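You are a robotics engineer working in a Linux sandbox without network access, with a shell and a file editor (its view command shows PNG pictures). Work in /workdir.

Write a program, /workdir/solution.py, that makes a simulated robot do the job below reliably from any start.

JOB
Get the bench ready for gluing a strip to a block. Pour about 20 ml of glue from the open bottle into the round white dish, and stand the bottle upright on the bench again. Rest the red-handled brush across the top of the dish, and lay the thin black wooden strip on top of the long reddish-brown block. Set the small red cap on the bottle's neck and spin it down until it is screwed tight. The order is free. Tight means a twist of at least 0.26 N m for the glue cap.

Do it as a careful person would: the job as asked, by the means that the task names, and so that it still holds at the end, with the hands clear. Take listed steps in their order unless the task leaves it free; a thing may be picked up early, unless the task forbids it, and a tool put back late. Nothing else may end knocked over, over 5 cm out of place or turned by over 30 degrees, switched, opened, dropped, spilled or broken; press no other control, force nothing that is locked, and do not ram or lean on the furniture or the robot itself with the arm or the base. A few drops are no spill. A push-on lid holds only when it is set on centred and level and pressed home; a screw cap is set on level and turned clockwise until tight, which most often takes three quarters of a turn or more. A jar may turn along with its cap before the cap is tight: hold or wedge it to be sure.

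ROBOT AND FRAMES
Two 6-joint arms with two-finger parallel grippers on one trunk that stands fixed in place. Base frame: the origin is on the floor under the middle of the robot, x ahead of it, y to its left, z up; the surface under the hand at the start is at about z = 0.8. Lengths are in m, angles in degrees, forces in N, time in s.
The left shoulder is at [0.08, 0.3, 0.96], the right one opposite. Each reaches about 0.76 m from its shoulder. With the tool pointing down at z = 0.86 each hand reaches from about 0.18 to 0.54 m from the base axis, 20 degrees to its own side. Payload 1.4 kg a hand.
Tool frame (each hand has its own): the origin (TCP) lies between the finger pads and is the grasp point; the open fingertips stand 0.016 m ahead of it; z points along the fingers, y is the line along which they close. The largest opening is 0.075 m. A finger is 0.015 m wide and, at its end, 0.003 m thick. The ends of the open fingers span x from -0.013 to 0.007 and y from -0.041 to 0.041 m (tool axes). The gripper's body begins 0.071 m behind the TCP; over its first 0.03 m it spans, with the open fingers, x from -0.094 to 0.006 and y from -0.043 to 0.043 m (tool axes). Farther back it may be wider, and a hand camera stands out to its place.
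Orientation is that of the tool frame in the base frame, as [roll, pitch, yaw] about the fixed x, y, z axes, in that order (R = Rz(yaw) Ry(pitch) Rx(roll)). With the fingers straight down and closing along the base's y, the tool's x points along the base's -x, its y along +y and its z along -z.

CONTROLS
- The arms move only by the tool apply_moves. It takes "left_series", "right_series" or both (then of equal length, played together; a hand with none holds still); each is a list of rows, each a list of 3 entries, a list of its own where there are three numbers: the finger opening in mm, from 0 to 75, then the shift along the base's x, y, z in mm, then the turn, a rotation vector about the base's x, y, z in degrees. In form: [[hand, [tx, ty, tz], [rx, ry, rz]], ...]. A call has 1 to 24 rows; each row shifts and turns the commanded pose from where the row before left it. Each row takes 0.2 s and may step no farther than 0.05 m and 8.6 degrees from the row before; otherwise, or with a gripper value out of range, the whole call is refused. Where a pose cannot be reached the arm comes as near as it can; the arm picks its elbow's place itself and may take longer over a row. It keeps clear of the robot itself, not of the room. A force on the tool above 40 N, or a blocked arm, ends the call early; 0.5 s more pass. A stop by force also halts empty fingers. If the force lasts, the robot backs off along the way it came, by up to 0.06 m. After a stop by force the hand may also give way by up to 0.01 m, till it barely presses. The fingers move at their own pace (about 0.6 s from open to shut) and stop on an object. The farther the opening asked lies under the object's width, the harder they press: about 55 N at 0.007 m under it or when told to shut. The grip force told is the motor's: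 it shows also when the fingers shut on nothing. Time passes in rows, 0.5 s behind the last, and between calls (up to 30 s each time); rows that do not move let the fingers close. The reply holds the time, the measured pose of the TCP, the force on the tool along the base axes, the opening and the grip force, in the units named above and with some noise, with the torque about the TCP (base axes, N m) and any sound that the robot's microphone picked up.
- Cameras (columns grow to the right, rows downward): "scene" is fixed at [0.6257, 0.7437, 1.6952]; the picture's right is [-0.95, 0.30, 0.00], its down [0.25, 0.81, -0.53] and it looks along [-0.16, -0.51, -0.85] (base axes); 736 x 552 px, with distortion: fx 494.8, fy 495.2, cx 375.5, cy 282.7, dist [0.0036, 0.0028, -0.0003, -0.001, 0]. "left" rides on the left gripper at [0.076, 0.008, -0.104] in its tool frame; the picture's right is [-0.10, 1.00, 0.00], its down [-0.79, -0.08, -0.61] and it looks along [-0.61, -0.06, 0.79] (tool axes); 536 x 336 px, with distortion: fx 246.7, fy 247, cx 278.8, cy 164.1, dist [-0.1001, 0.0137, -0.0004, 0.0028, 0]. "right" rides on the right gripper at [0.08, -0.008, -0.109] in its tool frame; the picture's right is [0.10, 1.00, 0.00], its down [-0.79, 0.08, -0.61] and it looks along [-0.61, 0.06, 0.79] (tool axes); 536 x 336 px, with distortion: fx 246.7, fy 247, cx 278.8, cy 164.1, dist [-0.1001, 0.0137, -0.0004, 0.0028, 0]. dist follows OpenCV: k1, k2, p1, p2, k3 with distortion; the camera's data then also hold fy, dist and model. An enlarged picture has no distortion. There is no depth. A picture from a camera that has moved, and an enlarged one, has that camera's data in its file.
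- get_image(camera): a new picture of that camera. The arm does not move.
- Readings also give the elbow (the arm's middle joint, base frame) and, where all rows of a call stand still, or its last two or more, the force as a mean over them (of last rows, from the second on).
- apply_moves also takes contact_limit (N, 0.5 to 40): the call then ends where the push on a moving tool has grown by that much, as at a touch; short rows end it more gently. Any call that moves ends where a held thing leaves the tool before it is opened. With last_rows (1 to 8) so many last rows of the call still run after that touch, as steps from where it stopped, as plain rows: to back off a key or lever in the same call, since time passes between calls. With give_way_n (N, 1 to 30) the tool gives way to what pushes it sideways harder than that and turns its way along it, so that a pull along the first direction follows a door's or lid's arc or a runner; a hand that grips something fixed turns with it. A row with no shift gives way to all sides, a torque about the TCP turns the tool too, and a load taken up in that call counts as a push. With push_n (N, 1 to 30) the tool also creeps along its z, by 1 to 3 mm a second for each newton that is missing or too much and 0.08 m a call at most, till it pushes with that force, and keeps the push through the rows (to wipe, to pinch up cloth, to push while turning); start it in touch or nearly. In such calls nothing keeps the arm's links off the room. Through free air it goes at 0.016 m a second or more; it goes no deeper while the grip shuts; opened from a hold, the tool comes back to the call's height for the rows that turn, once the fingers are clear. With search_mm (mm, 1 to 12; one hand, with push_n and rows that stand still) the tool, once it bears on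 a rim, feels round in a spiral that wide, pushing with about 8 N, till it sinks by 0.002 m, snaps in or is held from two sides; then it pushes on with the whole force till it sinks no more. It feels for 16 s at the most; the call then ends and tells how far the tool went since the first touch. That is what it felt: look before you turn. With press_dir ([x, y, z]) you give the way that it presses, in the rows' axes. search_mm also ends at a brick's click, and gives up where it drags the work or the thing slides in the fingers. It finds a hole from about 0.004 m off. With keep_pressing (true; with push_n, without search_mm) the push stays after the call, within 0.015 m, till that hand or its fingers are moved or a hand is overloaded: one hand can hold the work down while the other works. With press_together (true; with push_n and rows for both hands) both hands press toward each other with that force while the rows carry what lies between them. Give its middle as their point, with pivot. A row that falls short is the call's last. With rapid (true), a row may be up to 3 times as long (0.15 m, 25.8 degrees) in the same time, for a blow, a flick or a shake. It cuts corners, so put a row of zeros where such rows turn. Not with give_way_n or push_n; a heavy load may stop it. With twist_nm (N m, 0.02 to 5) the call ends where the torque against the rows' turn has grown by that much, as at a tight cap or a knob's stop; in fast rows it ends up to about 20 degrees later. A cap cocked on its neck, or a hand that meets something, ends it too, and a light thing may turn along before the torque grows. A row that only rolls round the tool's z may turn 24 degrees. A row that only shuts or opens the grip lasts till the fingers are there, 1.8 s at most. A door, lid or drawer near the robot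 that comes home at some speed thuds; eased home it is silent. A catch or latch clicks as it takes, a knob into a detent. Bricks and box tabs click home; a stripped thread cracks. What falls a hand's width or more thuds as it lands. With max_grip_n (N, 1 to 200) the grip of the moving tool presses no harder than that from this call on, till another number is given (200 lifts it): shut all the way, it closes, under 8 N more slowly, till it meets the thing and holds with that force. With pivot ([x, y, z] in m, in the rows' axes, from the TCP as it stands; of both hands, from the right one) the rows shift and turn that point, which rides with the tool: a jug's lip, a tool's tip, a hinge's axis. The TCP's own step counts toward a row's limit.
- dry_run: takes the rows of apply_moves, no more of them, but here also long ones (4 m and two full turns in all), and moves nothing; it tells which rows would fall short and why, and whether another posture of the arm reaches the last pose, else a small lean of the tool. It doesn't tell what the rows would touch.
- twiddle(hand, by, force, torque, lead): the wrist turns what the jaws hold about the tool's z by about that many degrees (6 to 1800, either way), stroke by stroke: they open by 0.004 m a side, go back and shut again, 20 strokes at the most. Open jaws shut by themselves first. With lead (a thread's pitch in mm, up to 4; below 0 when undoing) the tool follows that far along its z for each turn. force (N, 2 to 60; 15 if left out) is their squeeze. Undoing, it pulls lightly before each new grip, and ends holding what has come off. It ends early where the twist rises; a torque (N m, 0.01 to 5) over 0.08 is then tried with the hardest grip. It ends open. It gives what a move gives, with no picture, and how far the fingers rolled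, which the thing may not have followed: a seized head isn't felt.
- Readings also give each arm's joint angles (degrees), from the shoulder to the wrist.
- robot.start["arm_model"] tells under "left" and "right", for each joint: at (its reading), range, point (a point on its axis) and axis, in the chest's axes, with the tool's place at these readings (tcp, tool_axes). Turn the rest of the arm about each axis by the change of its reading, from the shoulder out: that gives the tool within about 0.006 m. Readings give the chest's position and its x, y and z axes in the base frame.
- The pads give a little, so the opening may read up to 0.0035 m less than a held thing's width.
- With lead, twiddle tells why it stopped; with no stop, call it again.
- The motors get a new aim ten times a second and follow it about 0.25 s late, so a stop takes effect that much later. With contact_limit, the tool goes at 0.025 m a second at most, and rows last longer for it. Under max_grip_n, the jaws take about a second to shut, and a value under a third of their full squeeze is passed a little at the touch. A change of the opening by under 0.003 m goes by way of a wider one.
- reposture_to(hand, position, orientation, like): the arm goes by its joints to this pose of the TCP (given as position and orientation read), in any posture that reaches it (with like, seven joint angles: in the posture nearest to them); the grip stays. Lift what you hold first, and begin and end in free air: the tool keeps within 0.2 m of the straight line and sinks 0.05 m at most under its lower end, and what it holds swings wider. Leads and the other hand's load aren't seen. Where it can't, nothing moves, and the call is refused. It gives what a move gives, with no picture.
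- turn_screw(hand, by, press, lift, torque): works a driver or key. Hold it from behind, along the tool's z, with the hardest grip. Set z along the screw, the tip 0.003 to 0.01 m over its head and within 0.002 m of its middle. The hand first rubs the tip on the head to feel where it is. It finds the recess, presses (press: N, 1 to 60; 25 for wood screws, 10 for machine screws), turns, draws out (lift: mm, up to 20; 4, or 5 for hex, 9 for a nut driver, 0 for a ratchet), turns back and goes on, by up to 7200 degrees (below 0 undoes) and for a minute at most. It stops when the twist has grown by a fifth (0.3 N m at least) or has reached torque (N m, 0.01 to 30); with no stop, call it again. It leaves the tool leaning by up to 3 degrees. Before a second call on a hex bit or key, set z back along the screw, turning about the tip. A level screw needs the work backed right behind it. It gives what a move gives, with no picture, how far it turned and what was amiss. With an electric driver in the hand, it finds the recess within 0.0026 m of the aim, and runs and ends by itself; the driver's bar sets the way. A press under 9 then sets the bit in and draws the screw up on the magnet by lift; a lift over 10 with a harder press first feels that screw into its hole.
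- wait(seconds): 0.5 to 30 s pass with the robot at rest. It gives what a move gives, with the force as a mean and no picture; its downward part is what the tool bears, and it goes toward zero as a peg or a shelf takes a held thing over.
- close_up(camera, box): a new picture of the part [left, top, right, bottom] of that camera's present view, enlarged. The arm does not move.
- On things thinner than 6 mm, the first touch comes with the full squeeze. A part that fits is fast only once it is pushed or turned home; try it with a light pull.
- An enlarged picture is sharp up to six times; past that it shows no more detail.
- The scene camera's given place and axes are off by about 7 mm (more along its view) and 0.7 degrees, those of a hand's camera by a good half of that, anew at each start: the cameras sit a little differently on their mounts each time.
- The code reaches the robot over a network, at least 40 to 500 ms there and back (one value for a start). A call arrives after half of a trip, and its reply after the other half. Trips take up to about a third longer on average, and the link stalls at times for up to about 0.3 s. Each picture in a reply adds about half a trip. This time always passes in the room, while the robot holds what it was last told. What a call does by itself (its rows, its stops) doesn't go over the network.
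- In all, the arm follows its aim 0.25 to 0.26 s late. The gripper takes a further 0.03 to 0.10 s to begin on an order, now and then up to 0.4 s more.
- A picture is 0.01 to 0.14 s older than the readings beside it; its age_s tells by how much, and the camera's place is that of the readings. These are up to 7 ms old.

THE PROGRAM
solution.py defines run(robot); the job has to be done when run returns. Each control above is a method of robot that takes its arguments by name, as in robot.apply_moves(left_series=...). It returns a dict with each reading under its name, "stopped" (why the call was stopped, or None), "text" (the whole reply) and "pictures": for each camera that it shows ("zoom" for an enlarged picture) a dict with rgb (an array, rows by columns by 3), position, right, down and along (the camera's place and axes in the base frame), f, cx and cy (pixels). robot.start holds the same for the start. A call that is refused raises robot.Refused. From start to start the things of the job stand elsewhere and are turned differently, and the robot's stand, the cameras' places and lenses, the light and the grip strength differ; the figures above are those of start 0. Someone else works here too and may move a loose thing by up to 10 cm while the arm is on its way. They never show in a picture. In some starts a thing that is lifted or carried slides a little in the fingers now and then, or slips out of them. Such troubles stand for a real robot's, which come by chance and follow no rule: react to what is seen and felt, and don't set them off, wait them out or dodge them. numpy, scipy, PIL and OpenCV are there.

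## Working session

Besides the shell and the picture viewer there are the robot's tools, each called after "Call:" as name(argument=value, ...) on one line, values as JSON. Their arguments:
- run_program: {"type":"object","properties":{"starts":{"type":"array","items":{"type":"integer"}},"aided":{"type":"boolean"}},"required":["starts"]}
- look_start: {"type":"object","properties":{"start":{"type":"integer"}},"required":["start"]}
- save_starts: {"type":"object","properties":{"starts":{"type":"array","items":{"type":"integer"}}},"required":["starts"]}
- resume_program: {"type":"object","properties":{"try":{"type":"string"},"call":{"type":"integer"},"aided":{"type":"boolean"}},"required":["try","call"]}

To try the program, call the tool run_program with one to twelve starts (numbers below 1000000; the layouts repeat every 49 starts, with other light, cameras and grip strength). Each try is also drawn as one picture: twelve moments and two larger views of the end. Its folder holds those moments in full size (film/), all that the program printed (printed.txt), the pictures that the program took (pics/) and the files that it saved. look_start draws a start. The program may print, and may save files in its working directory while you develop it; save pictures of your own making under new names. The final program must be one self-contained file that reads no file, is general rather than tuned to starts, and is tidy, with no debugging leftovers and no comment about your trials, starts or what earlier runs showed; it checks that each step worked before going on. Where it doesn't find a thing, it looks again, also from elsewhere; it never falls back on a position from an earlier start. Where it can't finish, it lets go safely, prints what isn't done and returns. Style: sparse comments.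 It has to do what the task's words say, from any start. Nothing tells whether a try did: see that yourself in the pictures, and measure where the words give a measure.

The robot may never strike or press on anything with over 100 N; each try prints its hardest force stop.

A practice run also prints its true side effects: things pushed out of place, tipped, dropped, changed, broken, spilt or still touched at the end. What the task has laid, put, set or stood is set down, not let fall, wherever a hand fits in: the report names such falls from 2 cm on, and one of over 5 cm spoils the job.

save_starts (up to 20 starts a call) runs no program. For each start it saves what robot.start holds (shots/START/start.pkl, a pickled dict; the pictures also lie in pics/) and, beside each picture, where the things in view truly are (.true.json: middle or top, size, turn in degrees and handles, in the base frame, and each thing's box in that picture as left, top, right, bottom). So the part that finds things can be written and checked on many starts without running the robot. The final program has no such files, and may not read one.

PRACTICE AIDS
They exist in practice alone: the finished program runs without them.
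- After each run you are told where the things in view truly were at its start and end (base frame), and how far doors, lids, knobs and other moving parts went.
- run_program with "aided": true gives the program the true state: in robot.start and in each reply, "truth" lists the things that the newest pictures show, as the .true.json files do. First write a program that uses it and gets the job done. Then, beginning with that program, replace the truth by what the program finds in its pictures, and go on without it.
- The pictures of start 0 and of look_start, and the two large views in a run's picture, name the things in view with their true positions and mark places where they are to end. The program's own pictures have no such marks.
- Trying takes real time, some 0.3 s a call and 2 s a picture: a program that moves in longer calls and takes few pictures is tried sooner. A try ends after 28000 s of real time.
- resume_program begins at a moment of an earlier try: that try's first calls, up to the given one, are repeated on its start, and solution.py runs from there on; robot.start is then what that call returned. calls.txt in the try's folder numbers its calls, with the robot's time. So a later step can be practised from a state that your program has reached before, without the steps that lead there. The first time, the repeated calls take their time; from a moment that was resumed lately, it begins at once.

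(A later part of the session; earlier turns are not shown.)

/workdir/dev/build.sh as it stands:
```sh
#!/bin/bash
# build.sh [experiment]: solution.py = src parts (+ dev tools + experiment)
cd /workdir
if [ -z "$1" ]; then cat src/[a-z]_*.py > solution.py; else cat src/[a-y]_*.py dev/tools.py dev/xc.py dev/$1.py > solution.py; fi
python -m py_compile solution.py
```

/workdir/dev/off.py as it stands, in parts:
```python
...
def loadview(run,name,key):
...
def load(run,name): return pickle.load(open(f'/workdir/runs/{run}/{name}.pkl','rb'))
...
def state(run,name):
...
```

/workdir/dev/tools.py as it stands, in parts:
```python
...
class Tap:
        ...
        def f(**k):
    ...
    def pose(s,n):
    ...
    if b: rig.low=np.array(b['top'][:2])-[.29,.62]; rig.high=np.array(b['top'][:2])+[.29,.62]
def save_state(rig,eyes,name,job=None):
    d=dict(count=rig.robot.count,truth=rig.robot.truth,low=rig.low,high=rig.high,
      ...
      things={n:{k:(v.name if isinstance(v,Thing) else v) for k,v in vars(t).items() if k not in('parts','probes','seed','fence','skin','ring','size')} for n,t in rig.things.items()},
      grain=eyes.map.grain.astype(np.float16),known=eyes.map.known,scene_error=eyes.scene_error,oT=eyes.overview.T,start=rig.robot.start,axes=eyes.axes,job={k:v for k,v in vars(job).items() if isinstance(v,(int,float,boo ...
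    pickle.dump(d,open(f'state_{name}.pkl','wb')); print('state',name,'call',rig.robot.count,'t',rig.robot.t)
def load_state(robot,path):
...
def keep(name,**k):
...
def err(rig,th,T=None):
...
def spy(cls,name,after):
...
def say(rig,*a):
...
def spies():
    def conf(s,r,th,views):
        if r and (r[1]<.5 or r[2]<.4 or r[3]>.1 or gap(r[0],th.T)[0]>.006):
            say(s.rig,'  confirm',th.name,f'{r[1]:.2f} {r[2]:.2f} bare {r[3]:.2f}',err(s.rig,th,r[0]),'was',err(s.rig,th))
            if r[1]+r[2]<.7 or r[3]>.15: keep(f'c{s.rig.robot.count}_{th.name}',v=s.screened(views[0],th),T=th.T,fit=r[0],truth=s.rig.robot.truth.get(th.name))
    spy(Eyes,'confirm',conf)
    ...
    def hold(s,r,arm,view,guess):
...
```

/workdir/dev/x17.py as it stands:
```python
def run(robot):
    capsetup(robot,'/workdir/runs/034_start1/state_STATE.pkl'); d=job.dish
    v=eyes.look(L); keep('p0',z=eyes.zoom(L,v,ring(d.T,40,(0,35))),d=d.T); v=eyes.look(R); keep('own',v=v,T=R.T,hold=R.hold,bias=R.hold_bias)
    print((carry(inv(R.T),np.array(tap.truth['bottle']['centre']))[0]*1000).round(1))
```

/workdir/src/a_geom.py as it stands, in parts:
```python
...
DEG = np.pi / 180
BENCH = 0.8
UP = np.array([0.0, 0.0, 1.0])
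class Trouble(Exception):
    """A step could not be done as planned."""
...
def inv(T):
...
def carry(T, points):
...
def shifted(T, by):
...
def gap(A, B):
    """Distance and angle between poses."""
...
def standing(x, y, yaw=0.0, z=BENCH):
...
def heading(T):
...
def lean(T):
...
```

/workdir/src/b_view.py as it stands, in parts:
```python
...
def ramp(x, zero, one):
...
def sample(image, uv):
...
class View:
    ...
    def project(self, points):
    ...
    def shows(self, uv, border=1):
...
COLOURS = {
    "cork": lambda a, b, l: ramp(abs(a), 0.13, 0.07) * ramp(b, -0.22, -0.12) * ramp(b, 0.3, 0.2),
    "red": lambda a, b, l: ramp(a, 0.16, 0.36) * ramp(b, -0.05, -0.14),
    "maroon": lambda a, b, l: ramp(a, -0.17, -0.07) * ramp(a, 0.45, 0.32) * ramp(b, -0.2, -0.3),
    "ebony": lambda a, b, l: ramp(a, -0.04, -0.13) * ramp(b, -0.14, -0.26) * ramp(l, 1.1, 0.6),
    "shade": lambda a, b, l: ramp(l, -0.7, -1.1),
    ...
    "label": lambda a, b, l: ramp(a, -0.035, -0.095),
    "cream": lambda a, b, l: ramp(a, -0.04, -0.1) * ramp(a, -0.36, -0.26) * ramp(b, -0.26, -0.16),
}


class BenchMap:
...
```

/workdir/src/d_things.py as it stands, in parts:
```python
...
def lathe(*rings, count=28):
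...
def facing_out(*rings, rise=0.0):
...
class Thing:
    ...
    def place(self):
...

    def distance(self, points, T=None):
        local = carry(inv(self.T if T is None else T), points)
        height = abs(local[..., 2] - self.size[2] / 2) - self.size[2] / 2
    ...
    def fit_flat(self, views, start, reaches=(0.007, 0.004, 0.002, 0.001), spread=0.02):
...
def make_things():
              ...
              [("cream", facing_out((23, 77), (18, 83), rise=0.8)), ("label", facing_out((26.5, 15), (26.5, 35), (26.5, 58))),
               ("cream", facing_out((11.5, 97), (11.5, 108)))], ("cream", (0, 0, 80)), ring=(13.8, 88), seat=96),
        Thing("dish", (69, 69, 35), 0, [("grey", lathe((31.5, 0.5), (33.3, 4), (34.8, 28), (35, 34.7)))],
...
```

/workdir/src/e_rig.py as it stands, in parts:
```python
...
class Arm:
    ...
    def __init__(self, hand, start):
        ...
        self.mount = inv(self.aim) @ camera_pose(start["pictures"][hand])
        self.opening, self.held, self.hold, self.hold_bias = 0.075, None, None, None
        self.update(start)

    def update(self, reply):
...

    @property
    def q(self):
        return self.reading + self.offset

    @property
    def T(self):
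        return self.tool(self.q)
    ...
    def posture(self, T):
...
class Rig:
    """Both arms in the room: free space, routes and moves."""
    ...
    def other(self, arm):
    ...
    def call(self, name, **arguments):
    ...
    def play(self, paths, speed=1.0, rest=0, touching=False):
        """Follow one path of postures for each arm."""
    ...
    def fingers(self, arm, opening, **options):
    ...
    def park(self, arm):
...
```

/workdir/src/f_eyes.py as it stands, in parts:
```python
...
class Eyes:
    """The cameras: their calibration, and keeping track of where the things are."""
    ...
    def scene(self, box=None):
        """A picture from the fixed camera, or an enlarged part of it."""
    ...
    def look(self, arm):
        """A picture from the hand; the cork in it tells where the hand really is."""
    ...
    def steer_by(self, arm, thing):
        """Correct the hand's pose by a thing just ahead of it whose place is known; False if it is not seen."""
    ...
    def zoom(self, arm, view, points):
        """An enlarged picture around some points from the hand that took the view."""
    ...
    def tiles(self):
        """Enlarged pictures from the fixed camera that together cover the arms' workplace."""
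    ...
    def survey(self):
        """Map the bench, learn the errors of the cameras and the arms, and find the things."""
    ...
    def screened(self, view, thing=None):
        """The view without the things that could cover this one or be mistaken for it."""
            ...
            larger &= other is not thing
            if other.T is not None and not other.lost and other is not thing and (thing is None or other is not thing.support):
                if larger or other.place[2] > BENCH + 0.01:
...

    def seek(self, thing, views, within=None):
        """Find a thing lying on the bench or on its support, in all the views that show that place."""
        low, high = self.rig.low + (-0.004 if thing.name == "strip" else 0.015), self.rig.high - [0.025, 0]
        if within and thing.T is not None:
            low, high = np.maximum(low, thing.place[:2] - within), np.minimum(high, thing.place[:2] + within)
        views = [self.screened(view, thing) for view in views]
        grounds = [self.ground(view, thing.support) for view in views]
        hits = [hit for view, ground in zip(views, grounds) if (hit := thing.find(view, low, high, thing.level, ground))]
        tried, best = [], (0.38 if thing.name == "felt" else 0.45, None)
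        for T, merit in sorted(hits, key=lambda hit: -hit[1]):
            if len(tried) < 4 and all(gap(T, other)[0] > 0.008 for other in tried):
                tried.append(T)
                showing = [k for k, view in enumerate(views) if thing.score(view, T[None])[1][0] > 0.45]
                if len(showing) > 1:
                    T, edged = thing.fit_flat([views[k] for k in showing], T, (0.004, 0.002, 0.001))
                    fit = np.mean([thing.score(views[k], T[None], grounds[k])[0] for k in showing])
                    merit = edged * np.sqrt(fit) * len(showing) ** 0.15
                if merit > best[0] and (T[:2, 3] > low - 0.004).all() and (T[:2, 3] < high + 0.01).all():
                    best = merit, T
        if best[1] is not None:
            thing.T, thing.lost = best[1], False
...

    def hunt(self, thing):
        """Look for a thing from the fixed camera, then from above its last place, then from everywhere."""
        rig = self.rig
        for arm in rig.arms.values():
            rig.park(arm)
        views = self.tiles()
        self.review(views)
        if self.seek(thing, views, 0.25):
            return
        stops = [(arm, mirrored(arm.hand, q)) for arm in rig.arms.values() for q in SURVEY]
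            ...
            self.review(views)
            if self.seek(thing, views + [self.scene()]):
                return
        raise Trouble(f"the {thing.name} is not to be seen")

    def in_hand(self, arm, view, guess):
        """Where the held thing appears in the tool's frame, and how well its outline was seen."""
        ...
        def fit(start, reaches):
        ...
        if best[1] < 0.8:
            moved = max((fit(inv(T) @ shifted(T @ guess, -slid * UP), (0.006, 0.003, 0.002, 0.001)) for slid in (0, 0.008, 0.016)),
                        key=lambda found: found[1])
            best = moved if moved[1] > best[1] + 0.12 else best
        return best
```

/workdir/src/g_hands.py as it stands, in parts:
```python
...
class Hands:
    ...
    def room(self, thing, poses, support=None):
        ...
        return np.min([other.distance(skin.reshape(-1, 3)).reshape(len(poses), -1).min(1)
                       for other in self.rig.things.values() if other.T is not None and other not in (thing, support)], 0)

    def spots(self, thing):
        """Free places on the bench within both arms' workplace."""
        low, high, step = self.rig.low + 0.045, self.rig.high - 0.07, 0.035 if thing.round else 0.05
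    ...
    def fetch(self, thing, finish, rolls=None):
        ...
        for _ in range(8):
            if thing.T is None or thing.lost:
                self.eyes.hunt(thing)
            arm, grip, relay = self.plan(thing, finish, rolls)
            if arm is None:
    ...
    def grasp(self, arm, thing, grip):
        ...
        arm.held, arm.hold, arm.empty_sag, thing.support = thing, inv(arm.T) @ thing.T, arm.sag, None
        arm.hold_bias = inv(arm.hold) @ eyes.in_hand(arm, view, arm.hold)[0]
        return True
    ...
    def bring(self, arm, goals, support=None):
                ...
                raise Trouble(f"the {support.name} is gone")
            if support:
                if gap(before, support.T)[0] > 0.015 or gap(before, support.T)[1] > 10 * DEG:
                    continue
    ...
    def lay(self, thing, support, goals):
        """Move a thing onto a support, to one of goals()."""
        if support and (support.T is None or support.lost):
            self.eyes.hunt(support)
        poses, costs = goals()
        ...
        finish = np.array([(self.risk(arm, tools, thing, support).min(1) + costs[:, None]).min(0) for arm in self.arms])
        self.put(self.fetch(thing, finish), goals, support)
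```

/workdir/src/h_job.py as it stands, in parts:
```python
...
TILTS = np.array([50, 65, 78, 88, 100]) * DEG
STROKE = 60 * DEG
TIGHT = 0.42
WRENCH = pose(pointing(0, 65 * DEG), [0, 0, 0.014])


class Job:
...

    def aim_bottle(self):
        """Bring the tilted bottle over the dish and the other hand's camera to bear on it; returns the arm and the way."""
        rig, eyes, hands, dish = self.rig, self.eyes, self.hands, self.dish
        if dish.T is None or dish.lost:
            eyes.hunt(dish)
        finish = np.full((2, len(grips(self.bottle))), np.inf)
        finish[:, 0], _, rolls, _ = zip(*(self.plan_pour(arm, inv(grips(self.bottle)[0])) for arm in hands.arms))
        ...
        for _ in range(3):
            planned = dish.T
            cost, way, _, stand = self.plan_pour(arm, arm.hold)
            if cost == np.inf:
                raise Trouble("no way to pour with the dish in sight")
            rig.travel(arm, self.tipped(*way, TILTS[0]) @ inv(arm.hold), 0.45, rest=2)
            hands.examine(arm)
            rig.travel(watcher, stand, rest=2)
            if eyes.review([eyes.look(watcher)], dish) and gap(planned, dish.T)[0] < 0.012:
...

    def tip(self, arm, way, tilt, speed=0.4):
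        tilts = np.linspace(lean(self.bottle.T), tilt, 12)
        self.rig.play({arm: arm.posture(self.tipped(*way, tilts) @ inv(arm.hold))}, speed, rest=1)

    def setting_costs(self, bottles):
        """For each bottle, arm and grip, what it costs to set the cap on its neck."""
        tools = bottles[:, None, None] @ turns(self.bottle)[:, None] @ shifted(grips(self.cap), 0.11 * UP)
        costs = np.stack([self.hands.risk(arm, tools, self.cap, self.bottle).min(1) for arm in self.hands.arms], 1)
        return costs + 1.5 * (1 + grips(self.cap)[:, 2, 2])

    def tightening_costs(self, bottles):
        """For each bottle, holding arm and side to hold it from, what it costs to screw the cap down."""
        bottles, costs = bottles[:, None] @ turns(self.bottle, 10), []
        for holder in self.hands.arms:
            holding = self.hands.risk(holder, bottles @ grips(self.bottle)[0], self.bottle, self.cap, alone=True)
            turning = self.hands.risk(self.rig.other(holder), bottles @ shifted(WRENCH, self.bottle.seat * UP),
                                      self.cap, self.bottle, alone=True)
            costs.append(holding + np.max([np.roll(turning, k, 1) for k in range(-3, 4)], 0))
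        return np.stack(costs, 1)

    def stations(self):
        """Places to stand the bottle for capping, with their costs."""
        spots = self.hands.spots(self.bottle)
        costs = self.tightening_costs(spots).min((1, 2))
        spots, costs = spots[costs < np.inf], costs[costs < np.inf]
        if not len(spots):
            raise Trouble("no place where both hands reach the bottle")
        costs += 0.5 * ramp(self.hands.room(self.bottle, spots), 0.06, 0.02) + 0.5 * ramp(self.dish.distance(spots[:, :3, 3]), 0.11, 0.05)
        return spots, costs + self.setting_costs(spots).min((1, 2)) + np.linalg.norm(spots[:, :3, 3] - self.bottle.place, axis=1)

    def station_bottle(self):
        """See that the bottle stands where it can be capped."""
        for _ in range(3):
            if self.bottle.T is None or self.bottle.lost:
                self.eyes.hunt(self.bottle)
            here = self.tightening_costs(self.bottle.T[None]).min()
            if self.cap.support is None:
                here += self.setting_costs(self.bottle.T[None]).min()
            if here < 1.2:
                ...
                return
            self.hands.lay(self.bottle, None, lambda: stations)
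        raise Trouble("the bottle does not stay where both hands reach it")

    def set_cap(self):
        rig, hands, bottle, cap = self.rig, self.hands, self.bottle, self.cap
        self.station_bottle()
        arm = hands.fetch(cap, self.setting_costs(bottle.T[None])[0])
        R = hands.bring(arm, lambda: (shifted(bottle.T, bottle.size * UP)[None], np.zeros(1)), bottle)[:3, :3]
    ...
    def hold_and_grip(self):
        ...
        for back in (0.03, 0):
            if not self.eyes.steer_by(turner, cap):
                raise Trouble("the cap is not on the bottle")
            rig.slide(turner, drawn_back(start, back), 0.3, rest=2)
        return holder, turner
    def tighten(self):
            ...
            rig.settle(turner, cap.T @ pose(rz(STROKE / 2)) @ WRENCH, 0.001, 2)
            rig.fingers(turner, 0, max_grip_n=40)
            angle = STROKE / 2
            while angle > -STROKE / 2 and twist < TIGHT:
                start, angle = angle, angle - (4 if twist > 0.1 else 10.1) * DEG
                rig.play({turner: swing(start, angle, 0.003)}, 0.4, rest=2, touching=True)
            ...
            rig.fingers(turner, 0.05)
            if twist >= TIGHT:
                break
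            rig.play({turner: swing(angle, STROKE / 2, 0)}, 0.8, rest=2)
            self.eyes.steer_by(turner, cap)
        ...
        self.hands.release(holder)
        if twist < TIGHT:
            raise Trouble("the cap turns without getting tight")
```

```bash
cd /workdir; python - <<'E'
def sub(path,*pairs):
    s=open(path).read()
    for a,b in pairs:
        assert s.count(a)==1,(path,a,s.count(a)); s=s.replace(a,b)
    open(path,'w').write(s)
sub('src/b_view.py',('''ramp(b, -0.26, -0.16),
}
''','''ramp(b, -0.26, -0.16),
    "neck": lambda *tone: np.maximum(COLOURS["cream"](*tone), COLOURS["red"](*tone)),
}
'''))
sub('src/d_things.py',('("cream", facing_out((11.5, 97), (11.5, 108)))','("neck", facing_out((11.5, 97), (11.5, 108)))'),
('''    def distance(self, points, T=None):
''','''    @property
    def known(self):
        return self.T is not None and not self.lost

    def distance(self, points, T=None):
'''))
sub('src/f_eyes.py',
('if other.T is not None and not other.lost and other is not thing and','if other.known and other is not thing and'),
('''    def seek(self, thing, views, within=None):
        """Find a thing lying on the bench or on its support, in all the views that show that place."""
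        low, high = self.rig.low + (-0.004 if thing.name == "strip" else 0.015), self.rig.high - [0.025, 0]
        if within and thing.T is not None:
            low, high = np.maximum(low, thing.place[:2] - within), np.minimum(high, thing.place[:2] + within)
        views = [self.screened(view, thing) for view in views]
''','''    def seek(self, thing, views, within=None):
        """Find a thing on its support or else on the bench, if need be within some way of its last place."""
        low, high = self.rig.low + (-0.004 if thing.name == "strip" else 0.015), self.rig.high - [0.025, 0]
        if within and thing.T is not None:
            low, high = np.maximum(low, thing.place[:2] - within), np.minimum(high, thing.place[:2] + within)
        support = thing.support
        if support:
            reach = support.size[0] / 2
            if self.search(thing, views, support.place[:2] - reach, support.place[:2] + reach):
                return True
        thing.support = None
        if self.search(thing, views, low, high):
            return True
        thing.support = support
        return False

    def search(self, thing, views, low, high):
        """Find a thing between two corners, checked in all the views that show that place."""
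        views = [self.screened(view, thing) for view in views]
'''),
('''            moved = max((fit(inv(T) @ shifted(T @ guess, -slid * UP), (0.006, 0.003, 0.002, 0.001)) for slid in (0, 0.008, 0.016)),
                        key=lambda found: found[1])
''','''            slides = np.arange(0, min(thing.size[2], 0.035), 0.008)
            moved = max((fit(guess @ pose(p=-slid * UP), (0.006, 0.003, 0.002, 0.001)) for slid in slides), key=lambda found: found[1])
'''),
('''    def hunt(self, thing):
        """Look for a thing from the fixed camera, then from above its last place, then from everywhere."""
        rig = self.rig
''','''    def hunt(self, thing):
        """Look for a missing thing from the fixed camera, then from above its last place, then from everywhere."""
        rig = self.rig
        if thing.known:
            return
'''),
('''        self.review(views)
        if self.seek(thing, views, 0.25):
''','''        self.review(views)
        if thing.known or self.seek(thing, views, 0.25):
'''),
('''            if self.seek(thing, views + [self.scene()]):
''','''            if thing.known or self.seek(thing, views + [self.scene()]):
'''),
('''    def in_hand(self''','''    def glue_in(self, dish, view):
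        """Millilitres in the dish, from how far the glue reaches along its floor and up its far wall."""
        view = self.screened(view, dish)
        T, edged = dish.fit_flat([view], dish.T, (0.005, 0.002, 0.001))
        along = np.arange(-25, 26, 0.2)
        radius, height = 29 + np.minimum(along, 0) + 0.04 * np.maximum(along - 8, -8), 7 + np.maximum(along, 0)
        away = T[:3, 3] - view.T[:3, 3]
        angle = np.arctan2(away[1], away[0]) + np.linspace(-75, 75, 51)[:, None] * DEG
        uv = view.project(T[:3, 3] + np.stack([radius * np.cos(angle), radius * np.sin(angle), height + 0 * angle], -1) / 1000)
        yellow = sample(view.tone[..., 1], uv)[view.shows(uv).all(1)]
        if edged < 0.5 or len(yellow) < 8:
            raise Trouble("the dish is not in sight")
        yellow -= np.median(yellow[:, along > 19])
        border = 0.53 * max(np.median(yellow[:, along < -3]), 0.16)
        reach = np.median(along[np.argmax(np.cumsum(yellow - border, 1), 1)])
        return np.interp(reach, [-25, -16, -10, -5, 2, 7.6, 25], [0, 0.4, 2.5, 5, 8.5, 13, 59])

    def in_hand(self'''))
sub('src/g_hands.py',
('''            if thing.T is None or thing.lost:
                self.eyes.hunt(thing)
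''','''            self.eyes.hunt(thing)
'''),
('''        if support and (support.T is None or support.lost):
''','''        if support:
'''),
('''        self.put(self.fetch(thing, finish), goals, support)
''','''        self.put(self.fetch(thing, finish), goals, support)

    def let_go(self, arm):
        """Set down whatever the hand still holds, and take it out of the way."""
        thing = arm.held
        if thing and arm.width < HANDLING[thing.name][0] - 0.007:
            arm.held, arm.sag, thing.lost = None, arm.empty_sag, True
            thing.T = standing(*thing.place[:2], heading(thing.T))
        if arm.held and thing.place[2] > BENCH + 0.004:
            spots = self.spots(thing)
            self.put(arm, lambda: (spots, 3 * np.linalg.norm(spots[:, :3, 3] - thing.place, axis=1)))
        elif arm.held:
            self.release(arm)
        elif arm.opening == 0:
            self.release(arm, 0.05)
        self.rig.park(arm)
'''),
('''        arm.hold_bias = inv(arm.hold) @''','''        arm.first_hold = arm.hold
        arm.hold_bias = inv(arm.hold) @'''))
sub('src/e_rig.py',('''        self.opening, self.held, self.hold, self.hold_bias = 0.075, None, None, None
''','''        self.opening = 0.075
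        self.held = self.hold = self.first_hold = self.hold_bias = None
'''))
s=open('src/h_job.py').read()
a=s.index('    def tip(self'); b=s.index('    def setting_costs(')
s=s[:a]+'''    def tip(self, arm, way, tilt, speed=0.4):
        path = arm.posture(self.tipped(*way, np.linspace(lean(self.bottle.T), tilt, 12)) @ inv(arm.hold))
        self.rig.play({arm: path}, speed, rest=1)

    def pour(self):
        """Tip the bottle by small steps while the glue is seen to rise, then stand it where it can be capped."""
        rig, eyes = self.rig, self.eyes
        arm, way = self.aim_bottle()
        watcher = rig.other(arm)
        view = eyes.look(watcher)

        def measure():
            self.poured = eyes.glue_in(self.dish, eyes.zoom(watcher, view, carry(self.dish.T, lathe((40, 0), (40, 35)))))
            return self.poured

        try:
            tilt = 72 * DEG
            for _ in range(4):
                if measure() > ENOUGH:
                    break
                self.tip(arm, way, 66 * DEG)
                self.check_grip(arm)
                gain = 0
                while self.poured + 0.4 * gain < WANTED - 0.7 and tilt < 115 * DEG:
                    step = np.clip((WANTED - self.poured - gain) / 9, 0.3 * (gain < 1), 2.2 if self.poured < 0.2 else 1.2)
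                    tilt, before = tilt + step * DEG, self.poured
                    self.tip(arm, way, tilt)
                    gain = max(measure() - before, 0)
                self.tip(arm, way, 68 * DEG, 0.8)
                rig.call("wait", seconds=1.5)
                tilt -= 0.5 * DEG
        finally:
            self.tip(arm, way, TILTS[0], 0.7)
        rig.park(watcher)
        stations = self.stations()
        self.hands.put(arm, lambda: stations)

'''+s[b:]
s=s.replace('''    def aim_bottle(self):''','''    def check_grip(self, arm):
        self.hands.examine(arm)
        if gap(arm.hold, arm.first_hold)[0] > 0.012:
            raise Trouble("the bottle has slid in the fingers")

    def aim_bottle(self):''')
s=s.replace('''        if dish.T is None or dish.lost:
            eyes.hunt(dish)
''','''        eyes.hunt(dish)
''').replace('''            if self.bottle.T is None or self.bottle.lost:
                self.eyes.hunt(self.bottle)
''','''            self.eyes.hunt(self.bottle)
''').replace('''            planned = dish.T
            cost, way''','''            self.check_grip(arm)
            planned = dish.T
            cost, way''').replace('''0.45, rest=2)
            hands.examine(arm)
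''','''0.45, rest=2)
            self.check_grip(arm)
''').replace('''STROKE = 60''','''WANTED, ENOUGH = 20, 18
STROKE = 60''').replace('''rig.things.values()

    def strip_goals''','''rig.things.values()
        self.poured, self.tight = 0.0, False

    def strip_goals''')
s=s.replace('''            self.hands.lay(self.bottle, None, lambda: stations)
''','''            if self.cap.support:
                self.cap.T = None
            self.hands.lay(self.bottle, None, lambda: stations)
            if self.cap.support:
                self.cap.T = shifted(self.bottle.T, self.bottle.seat * UP)
''')
s=s.replace('''        rig, hands, bottle, cap = self.rig, self.hands, self.bottle, self.cap
        costs = self.tight''','''        rig, hands, bottle, cap = self.rig, self.hands, self.bottle, self.cap
        self.station_bottle()
        costs = self.tight''')
s=s.replace('''            if not self.eyes.steer_by(turner, cap):
                raise''','''            if not self.eyes.steer_by(turner, cap):
                cap.lost = True
                raise''')
s=s.replace('''            rig.fingers(turner, 0, max_grip_n=40)
''','''            rig.fingers(turner, 0, max_grip_n=40)
            if abs(turner.width - cap.size[0]) > 0.005:
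                raise Trouble("the fingers did not close on the cap")
''')
s=s.replace('''            if twist >= TIGHT:
                break
''','''            self.tight = twist >= TIGHT
            if self.tight:
                break
''').replace('''        if twist < TIGHT:
            raise Trouble("the cap turns without getting tight")
''','''        if not self.tight:
            raise Trouble("the cap turns without getting tight")

    def rests_on(self, thing, support, *within):
        """Whether a thing was last seen on its support, their middles that near along the longer one's axes."""
        if not (thing.known and support.known and thing.support is support):
            return False
        longer, shorter = sorted((thing, support), key=lambda one: -one.size[0])
        return (abs(carry(inv(longer.T), shorter.place)[0, :2]) < within).all()

    def undone(self):
        """The steps still to do, in their order."""
        capped = self.rests_on(self.cap, self.bottle, 0.006, 0.006)
        self.tight &= capped or not (self.cap.known and self.bottle.known)
        steps = [("the strip is not on the block", self.lay_strip, self.rests_on(self.strip, self.block, 0.06, 0.015)),
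                 ("the glue is not poured", self.pour, self.poured > ENOUGH - 1),
                 ("the cap is not on the bottle", self.set_cap, capped),
                 ("the cap is not tight", self.tighten, self.tight),
                 ("the brush is not across the dish", self.rest_brush, self.rests_on(self.brush, self.dish, 0.022, 0.016))]
        return [(lack, step) for lack, step, done in steps if not done]

    def clear_hands(self):
        """Let go of everything and park, the hands that carry nothing first."""
        for arm in sorted(self.hands.arms, key=lambda arm: bool(arm.held)):
            for _ in range(3):
                try:
                    self.hands.let_go(arm)
                    break
                except (Trouble, self.rig.robot.Refused) as trouble:
                    print(f"while clearing the {arm.hand} hand: {trouble}")

    def find_all(self):
        """Look again for the job's things that have gone missing."""
        for thing in (self.bottle, self.dish, self.block, self.brush, self.cap, self.strip):
            if thing.T is not None:
                try:
                    self.eyes.hunt(thing)
                except (Trouble, self.rig.robot.Refused) as trouble:
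                    print(trouble)
                    thing.T = thing.support = None

    def work(self):
        """Do the steps until a last look finds nothing left that can be done; returns what is lacking."""
        tries, looked = {}, False
        while True:
            self.find_all()
            steps = [step for _, step in self.undone()]
            if self.set_cap in steps:
                steps = [step for step in steps if step != self.tighten]
            if self.cap.support or self.brush.support:
                steps = [step for step in steps if step != self.pour]
            steps = [step for step in steps if tries.get(step, 0) < TRIES]
            if not steps and looked:
                return [lack for lack, _ in self.undone()]
            looked = not steps
            if looked:
                self.clear_hands()
                self.eyes.review(self.eyes.tiles())
                continue
            self.hands.whim = 0.4 * tries.get(steps[0], 0)
            tries[steps[0]] = tries.get(steps[0], 0) + 1
            try:
                steps[0]()
            except (Trouble, self.rig.robot.Refused) as trouble:
                print(f"{steps[0].__name__}: {trouble}")
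                self.clear_hands()
''').replace('TIGHT = 0.42\n','TIGHT = 0.42\nTRIES = 6\n')
open('src/h_job.py','w').write(s)
open('src/z_run.py','w').write('''def run(robot):
    rig = Rig(robot)
    eyes = Eyes(rig)
    eyes.survey()
    for lack in Job(rig, eyes).work():
        print("NOT DONE:", lack)
''')
E
tail -c 200 src/f_eyes.py | cat -A | tail -4; tail -c 100 src/h_job.py | cat -A | tail -4
cd dev; python - <<'E'
from off import *
rig,eyes=state('034_start1','level2'); R=rig.arms['right']; d=load('040_start1','own'); v=loadview('040_start1','own','v')
t0=time.process_time(); T,e=eyes.in_hand(R,v,R.hold@R.hold_bias); print(e,carry(T@inv(R.hold_bias),[0,0,.057])*1000,time.process_time()-t0)
for n in range(26): 
    rig.things['bottle'].T=load('034_start1',f'p{n}')['b']; print(round(eyes.glue_in(rig.things['dish'],loadview('034_start1',f'p{n}','z')),1),end=' ')
print(time.process_time()-t0)
E
```

```text
max((fit(guess @ pose(p=-slid * UP), (0.006, 0.003, 0.002, 0.001)) for slid in slides), key=lambda found: found[1])$
            best = moved if moved[1] > best[1] + 0.12 else best$
        return best$
rouble:$
                print(f"{steps[0].__name__}: {trouble}")$
                self.clear_hands()$
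0.912621359223301 [[-16.46  -0.71  15.46]] 0.14513535600000005
0.0 0.0 0.0 0.0 0.0 0.4 2.4 4.6 8.5 12.8 15.1 16.7 17.8 18.3 18.8 18.3 20.4 23.6 24.6 25.2 25.2 25.7 27.3 29.9 31.0 30.4 0.734151111
```

```bash
cd /workdir; cat >> dev/xc.py <<'E'
def more_spies():
    def glue(s,r,dish,view):
        b=s.rig.things['bottle']; say(s.rig,'  glue',f'{r:.1f} tilt {lean(b.T)/DEG:.1f}',err(s.rig,b)); keep('glue',z=view,d=dish.T,b=b.T)
    spy(Eyes,'glue_in',glue)
    spy(Eyes,'steer_by',lambda s,r,arm,th: say(s.rig,'  steer',r,(arm.drift[:3,3]*1000).round(1),'cap',[s.rig.robot.truth.get('cap',{}).get(k) for k in('yaw','tilt','foot_top_z')],'bottle yaw',s.rig.robot.truth.get('bottle',{}).get('yaw')))
    for name in ('lay_strip','pour','set_cap','tighten','rest_brush'):
        def wrapit(name,f):
            def g(s):
                save_state(s.rig,s.eyes,f'{s.rig.robot.count}_{name}',s,quiet=True); say(s.rig,'BEGIN',name)
                try: f(s)
                except Trouble as e: say(s.rig,'FAILED',name,e); raise
                say(s.rig,'END',name)
            g.__name__=name; return g
        setattr(Job,name,wrapit(name,getattr(Job,name)))
    play=Rig.play
    def p(s,paths,speed=1.,rest=0,touching=False):
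        play(s,paths,speed,rest,touching)
        if touching and speed==.4 and rest==2:
            t=list(paths)[0]; say(s,'  twist',round((t.moment[2]-s.other(t).moment[2])/2,2),t.moment[2],'w',t.width)
    Rig.play=p
def verdict(job,lacks):
    say(job.rig,'LACKS',lacks); print('lacks',lacks,'poured',round(job.poured,1),'cpu',round(time.process_time()),'wall',round(sum(v[1] for v in job.rig.robot.wall.values())))
def resume_job(robot,path):
    spies(); more_spies(); rig,eyes=load_state(robot,path); job=Job(rig,eyes); vars(job).update(rig.saved); return job
E
sed -i "s/def save_state(rig,eyes,name,job=None):/def save_state(rig,eyes,name,job=None,quiet=False):/; s/'wb')); print('state',name/'wb')); quiet or print('state',name/; s/if isinstance(v,(int,float,bool,str,set,list,np.ndarray))/if isinstance(v,(int,float,bool,str,set,list,np.ndarray,np.bool_))/" dev/tools.py
sed -i "s/if r and (r\[1\]<.5 or r\[2\]<.4 or r\[3\]>.1 or/if r and (r[1]<.5 or r[2]<.4 or r[3]>(.45 if th.name in('bottle','felt') else .1) or/; s/if r\[1\]+r\[2\]<.7 or r\[3\]>.15: keep/if r[1]+r[2]<.7 or r[3]>(.5 if th.name in('bottle','felt') else .15): keep/" dev/tools.py
cat > dev/x18.py <<'E'
def run(robot):
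    spies(); more_spies(); tap=Tap(robot); rig=Rig(tap); eyes=Eyes(rig); job=Job(rig,eyes)
    eyes.survey(); say(rig,'survey',' | '.join(n+' '+err(rig,t) for n,t in rig.things.items()))
    verdict(job,job.work())
E
dev/build.sh x18
```

```text
(no output)
```

Call:
run_program(starts=[0,1,5,14], aided=true)

```text
start 0: the program ran to its end; ended at 770 s after 562 calls; force stops 0; side effects: glue tipped; spilled 15 ml or g; something was spilt; picture: runs/041_start0/film.png
truly, at the start (base frame, m): glue bottle middle [0.593, 0.138, 0.857], turned 177.0 degrees; glue dish middle [0.521, 0.037, 0.817], turned 127.0 degrees; cork-faced assembly bench top [0.64, 0.07, 0.8], turned -180.0 degrees; glue brush middle [0.536, 0.54, 0.808], turned -64.0 degrees; ebony strip middle [0.518, 0.207, 0.803], turned -85.0 degrees; mahogany block middle [0.544, -0.076, 0.809], turned 1.0 degrees; glue cap middle [0.52, 0.323, 0.812], turned -180.0 degrees; felt buffing block middle [0.69, 0.343, 0.815], turned -180.0 degrees
truly, at the end (base frame, m): glue bottle middle [0.392, 0.165, 0.825], turned 85.0 degrees; glue dish middle [0.521, 0.037, 0.817], turned 127.0 degrees; cork-faced assembly bench top [0.64, 0.07, 0.8], turned -180.0 degrees; glue brush middle [0.526, 0.037, 0.842], turned -169.0 degrees; ebony strip middle [0.542, -0.077, 0.821], turned 0.0 degrees; mahogany block middle [0.544, -0.076, 0.809], turned 1.0 degrees; glue cap middle [0.467, 0.255, 0.814], turned -161.0 degrees; felt buffing block middle [0.69, 0.343, 0.815], turned -180.0 degrees
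STOP 186 apply_moves stopped in row 2 (left hand): the held thing left the tool; the commanded pose is now the measured one
set_cap: the bottle is gone
set_cap: the fingers did not close on the bottle
set_cap: the bottle is gone
set_cap: the bottle is gone
set_cap: the bottle is not under the cap
lacks ['the cap is not on the bottle', 'the cap is not tight'] poured 22.0 cpu 77 wall 1061

start 1: the program ran to its end; ended at 467 s after 273 calls; force stops 0; side effects: none; picture: runs/041_start1/film.png
truly, at the start (base frame, m): glue bottle middle [0.423, 0.109, 0.857], turned 100.0 degrees; glue dish middle [0.639, -0.141, 0.817], turned -142.0 degrees; cork-faced assembly bench top [0.54, 0.07, 0.8], turned -180.0 degrees; glue brush middle [0.545, 0.365, 0.808], turned 62.0 degrees; ebony strip middle [0.388, -0.087, 0.803], turned 82.0 degrees; mahogany block middle [0.379, -0.267, 0.809], turned -96.0 degrees; glue cap middle [0.469, 0.17, 0.812], turned -180.0 degrees; felt buffing block middle [0.639, 0.19, 0.815], turned -180.0 degrees
truly, at the end (base frame, m): glue bottle middle [0.467, -0.039, 0.857], turned 89.0 degrees; glue dish middle [0.639, -0.141, 0.817], turned -142.0 degrees; cork-faced assembly bench top [0.54, 0.07, 0.8], turned -180.0 degrees; glue brush middle [0.645, -0.142, 0.842], turned -1.0 degrees; ebony strip middle [0.378, -0.268, 0.821], turned 85.0 degrees; mahogany block middle [0.379, -0.267, 0.809], turned -96.0 degrees; glue cap middle [0.467, -0.039, 0.905], turned -131.0 degrees
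lacks [] poured 22.0 cpu 34 wall 619

start 5: the program ran to its end; ended at 1065 s after 847 calls; force stops 1, the hardest at 45 N; side effects: spilled 60 ml or g; something was spilt; picture: runs/041_start5/film.png
truly, at the start (base frame, m): glue bottle middle [0.606, 0.102, 0.857], turned -17.0 degrees; glue dish middle [0.534, -0.16, 0.817], turned 3.0 degrees; cork-faced assembly bench top [0.54, 0.07, 0.8], turned -180.0 degrees; glue brush middle [0.382, 0.274, 0.808], turned 5.0 degrees; ebony strip middle [0.263, -0.071, 0.803], turned -97.0 degrees; mahogany block middle [0.362, -0.045, 0.809], turned -107.0 degrees; glue cap middle [0.42, 0.221, 0.812], turned -180.0 degrees; felt buffing block middle [0.59, 0.241, 0.815], turned -180.0 degrees
truly, at the end (base frame, m): glue bottle middle [0.508, 0.263, 0.857], turned -38.0 degrees; glue dish middle [0.534, -0.16, 0.817], turned 3.0 degrees; cork-faced assembly bench top [0.54, 0.07, 0.8], turned -180.0 degrees; glue brush middle [0.402, 0.283, 0.808], turned 3.0 degrees; ebony strip middle [0.361, -0.047, 0.821], turned -107.0 degrees; mahogany block middle [0.362, -0.045, 0.809], turned -107.0 degrees; glue cap middle [0.42, 0.221, 0.812], turned -180.0 degrees; felt buffing block middle [0.59, 0.241, 0.815], turned -180.0 degrees
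: no place within reach for the bottle
while clearing the left hand: no place within reach for the bottle
while clearing the left hand: no place within reach for the bottle
set_cap: no free route for the left arm
while clearing the left hand: no place within reach for the bottle
while clearing the left hand: no place within reach for the bottle
while clearing the left hand: no place within reach for the bottle
set_cap: no free route for the left arm
while clearing the left hand: no place within reach for the bottle
while clearing the left hand: no place within reach for the bottle
while clearing the left hand: no place within reach for the bottle
rest_brush: the brush could not be brought within reach
while clearing the left hand: no place within reach for the bottle
while clearing the left hand: no place within reach for the bottle
while clearing the left hand: no place within reach for the bottle
rest_brush: the brush could not be brought within reach
while clearing the left hand: no place within reach for the bottle
while clearing the left hand: no place within reach for the bottle
while clearing the left hand: no place within reach for the bottle
rest_brush: the brush could not be brought within reach
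while clearing the left hand: no place within reach for the bottle
while clearing the left hand: no place within reach for the bottle
while clearing the left hand: no place within reach for the bottle
rest_brush: the brush could not be brought within reach
while clearing the left hand: no place within reach for the bottle
while clearing the left hand: no place within reach for the bottle
while clearing the left hand: no place within reach for the bottle
rest_brush: no free route for the left arm
while clearing the left hand: no place within reach for the bottle
while clearing the left hand: no place within reach for the bottle
while clearing the left hand: no place within reach for the bottle
rest_brush: no free route for the left arm
while clearing the left hand: no place within reach for the bottle
while clearing the left hand: no place within reach for the bottle
while clearing the left hand: no place within reach for the bottle
while clearing the left hand: no place within reach for the bottle
while clearing the left hand: no place within reach for the bottle
while clearing the left hand: no place within reach for the bottle
lacks ['the cap is not on the bottle', 'the cap is not tight', 'the brush is not across the dish'] poured 22.5 cpu 92 wall 1527

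start 14: the program ran to its end; ended at 1672 s after 1452 calls; force stops 0; side effects: glue tipped; spilled 62 ml or g; glue is still touched; something was spilt; picture: runs/041_start14/film.png
truly, at the start (base frame, m): glue bottle middle [0.62, 0.094, 0.857], turned 140.0 degrees; glue dish middle [0.659, -0.062, 0.817], turned 142.0 degrees; cork-faced assembly bench top [0.59, 0.02, 0.8], turned -180.0 degrees; glue brush middle [0.497, 0.488, 0.808], turned -46.0 degrees; ebony strip middle [0.299, 0.015, 0.803], turned 91.0 degrees; mahogany block middle [0.437, -0.052, 0.809], turned -149.0 degrees; glue cap middle [0.47, 0.29, 0.812], turned -180.0 degrees; felt buffing block middle [0.64, 0.31, 0.815], turned -180.0 degrees
truly, at the end (base frame, m): glue bottle middle [0.259, 0.355, 1.095], turned 124.0 degrees; glue dish middle [0.659, -0.062, 0.817], turned 142.0 degrees; cork-faced assembly bench top [0.59, 0.02, 0.8], turned -180.0 degrees; glue brush middle [0.497, 0.488, 0.808], turned -46.0 degrees; ebony strip middle [0.425, -0.063, 0.821], turned 27.0 degrees; mahogany block middle [0.437, -0.052, 0.809], turned -149.0 degrees; glue cap middle [0.47, 0.29, 0.812], turned -180.0 degrees
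ft hand: no place within reach for the bottle
while clearing the left hand: no place within reach for the bottle
while clearing the left hand: no place within reach for the bottle
the bottle is not to be seen
set_cap: the bottle is not to be seen
while clearing the left hand: no place within reach for the bottle
while clearing the left hand: no place within reach for the bottle
while clearing the left hand: no place within reach for the bottle
the bottle is not to be seen
rest_brush: no free route for the left arm
while clearing the left hand: no place within reach for the bottle
while clearing the left hand: no place within reach for the bottle
while clearing the left hand: no place within reach for the bottle
the bottle is not to be seen
rest_brush: the brush could not be brought within reach
while clearing the left hand: no place within reach for the bottle
while clearing the left hand: no place within reach for the bottle
while clearing the left hand: no place within reach for the bottle
the bottle is not to be seen
rest_brush: no free route for the left arm
while clearing the left hand: no place within reach for the bottle
while clearing the left hand: no place within reach for the bottle
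while clearing the left hand: no place within reach for the bottle
the bottle is not to be seen
rest_brush: no free route for the left arm
while clearing the left hand: no place within reach for the bottle
while clearing the left hand: no place within reach for the bottle
while clearing the left hand: no place within reach for the bottle
the bottle is not to be seen
rest_brush: no free route for the left arm
while clearing the left hand: no place within reach for the bottle
while clearing the left hand: no place within reach for the bottle
while clearing the left hand: no place within reach for the bottle
the bottle is not to be seen
rest_brush: the brush could not be brought within reach
while clearing the left hand: no place within reach for the bottle
while clearing the left hand: no place within reach for the bottle
while clearing the left hand: no place within reach for the bottle
the bottle is not to be seen
while clearing the left hand: no place within reach for the bottle
while clearing the left hand: no place within reach for the bottle
while clearing the left hand: no place within reach for the bottle
the bottle is not to be seen
lacks ['the cap is not on the bottle', 'the cap is not tight', 'the brush is not across the dish'] poured 22.0 cpu 168 wall 3929
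```

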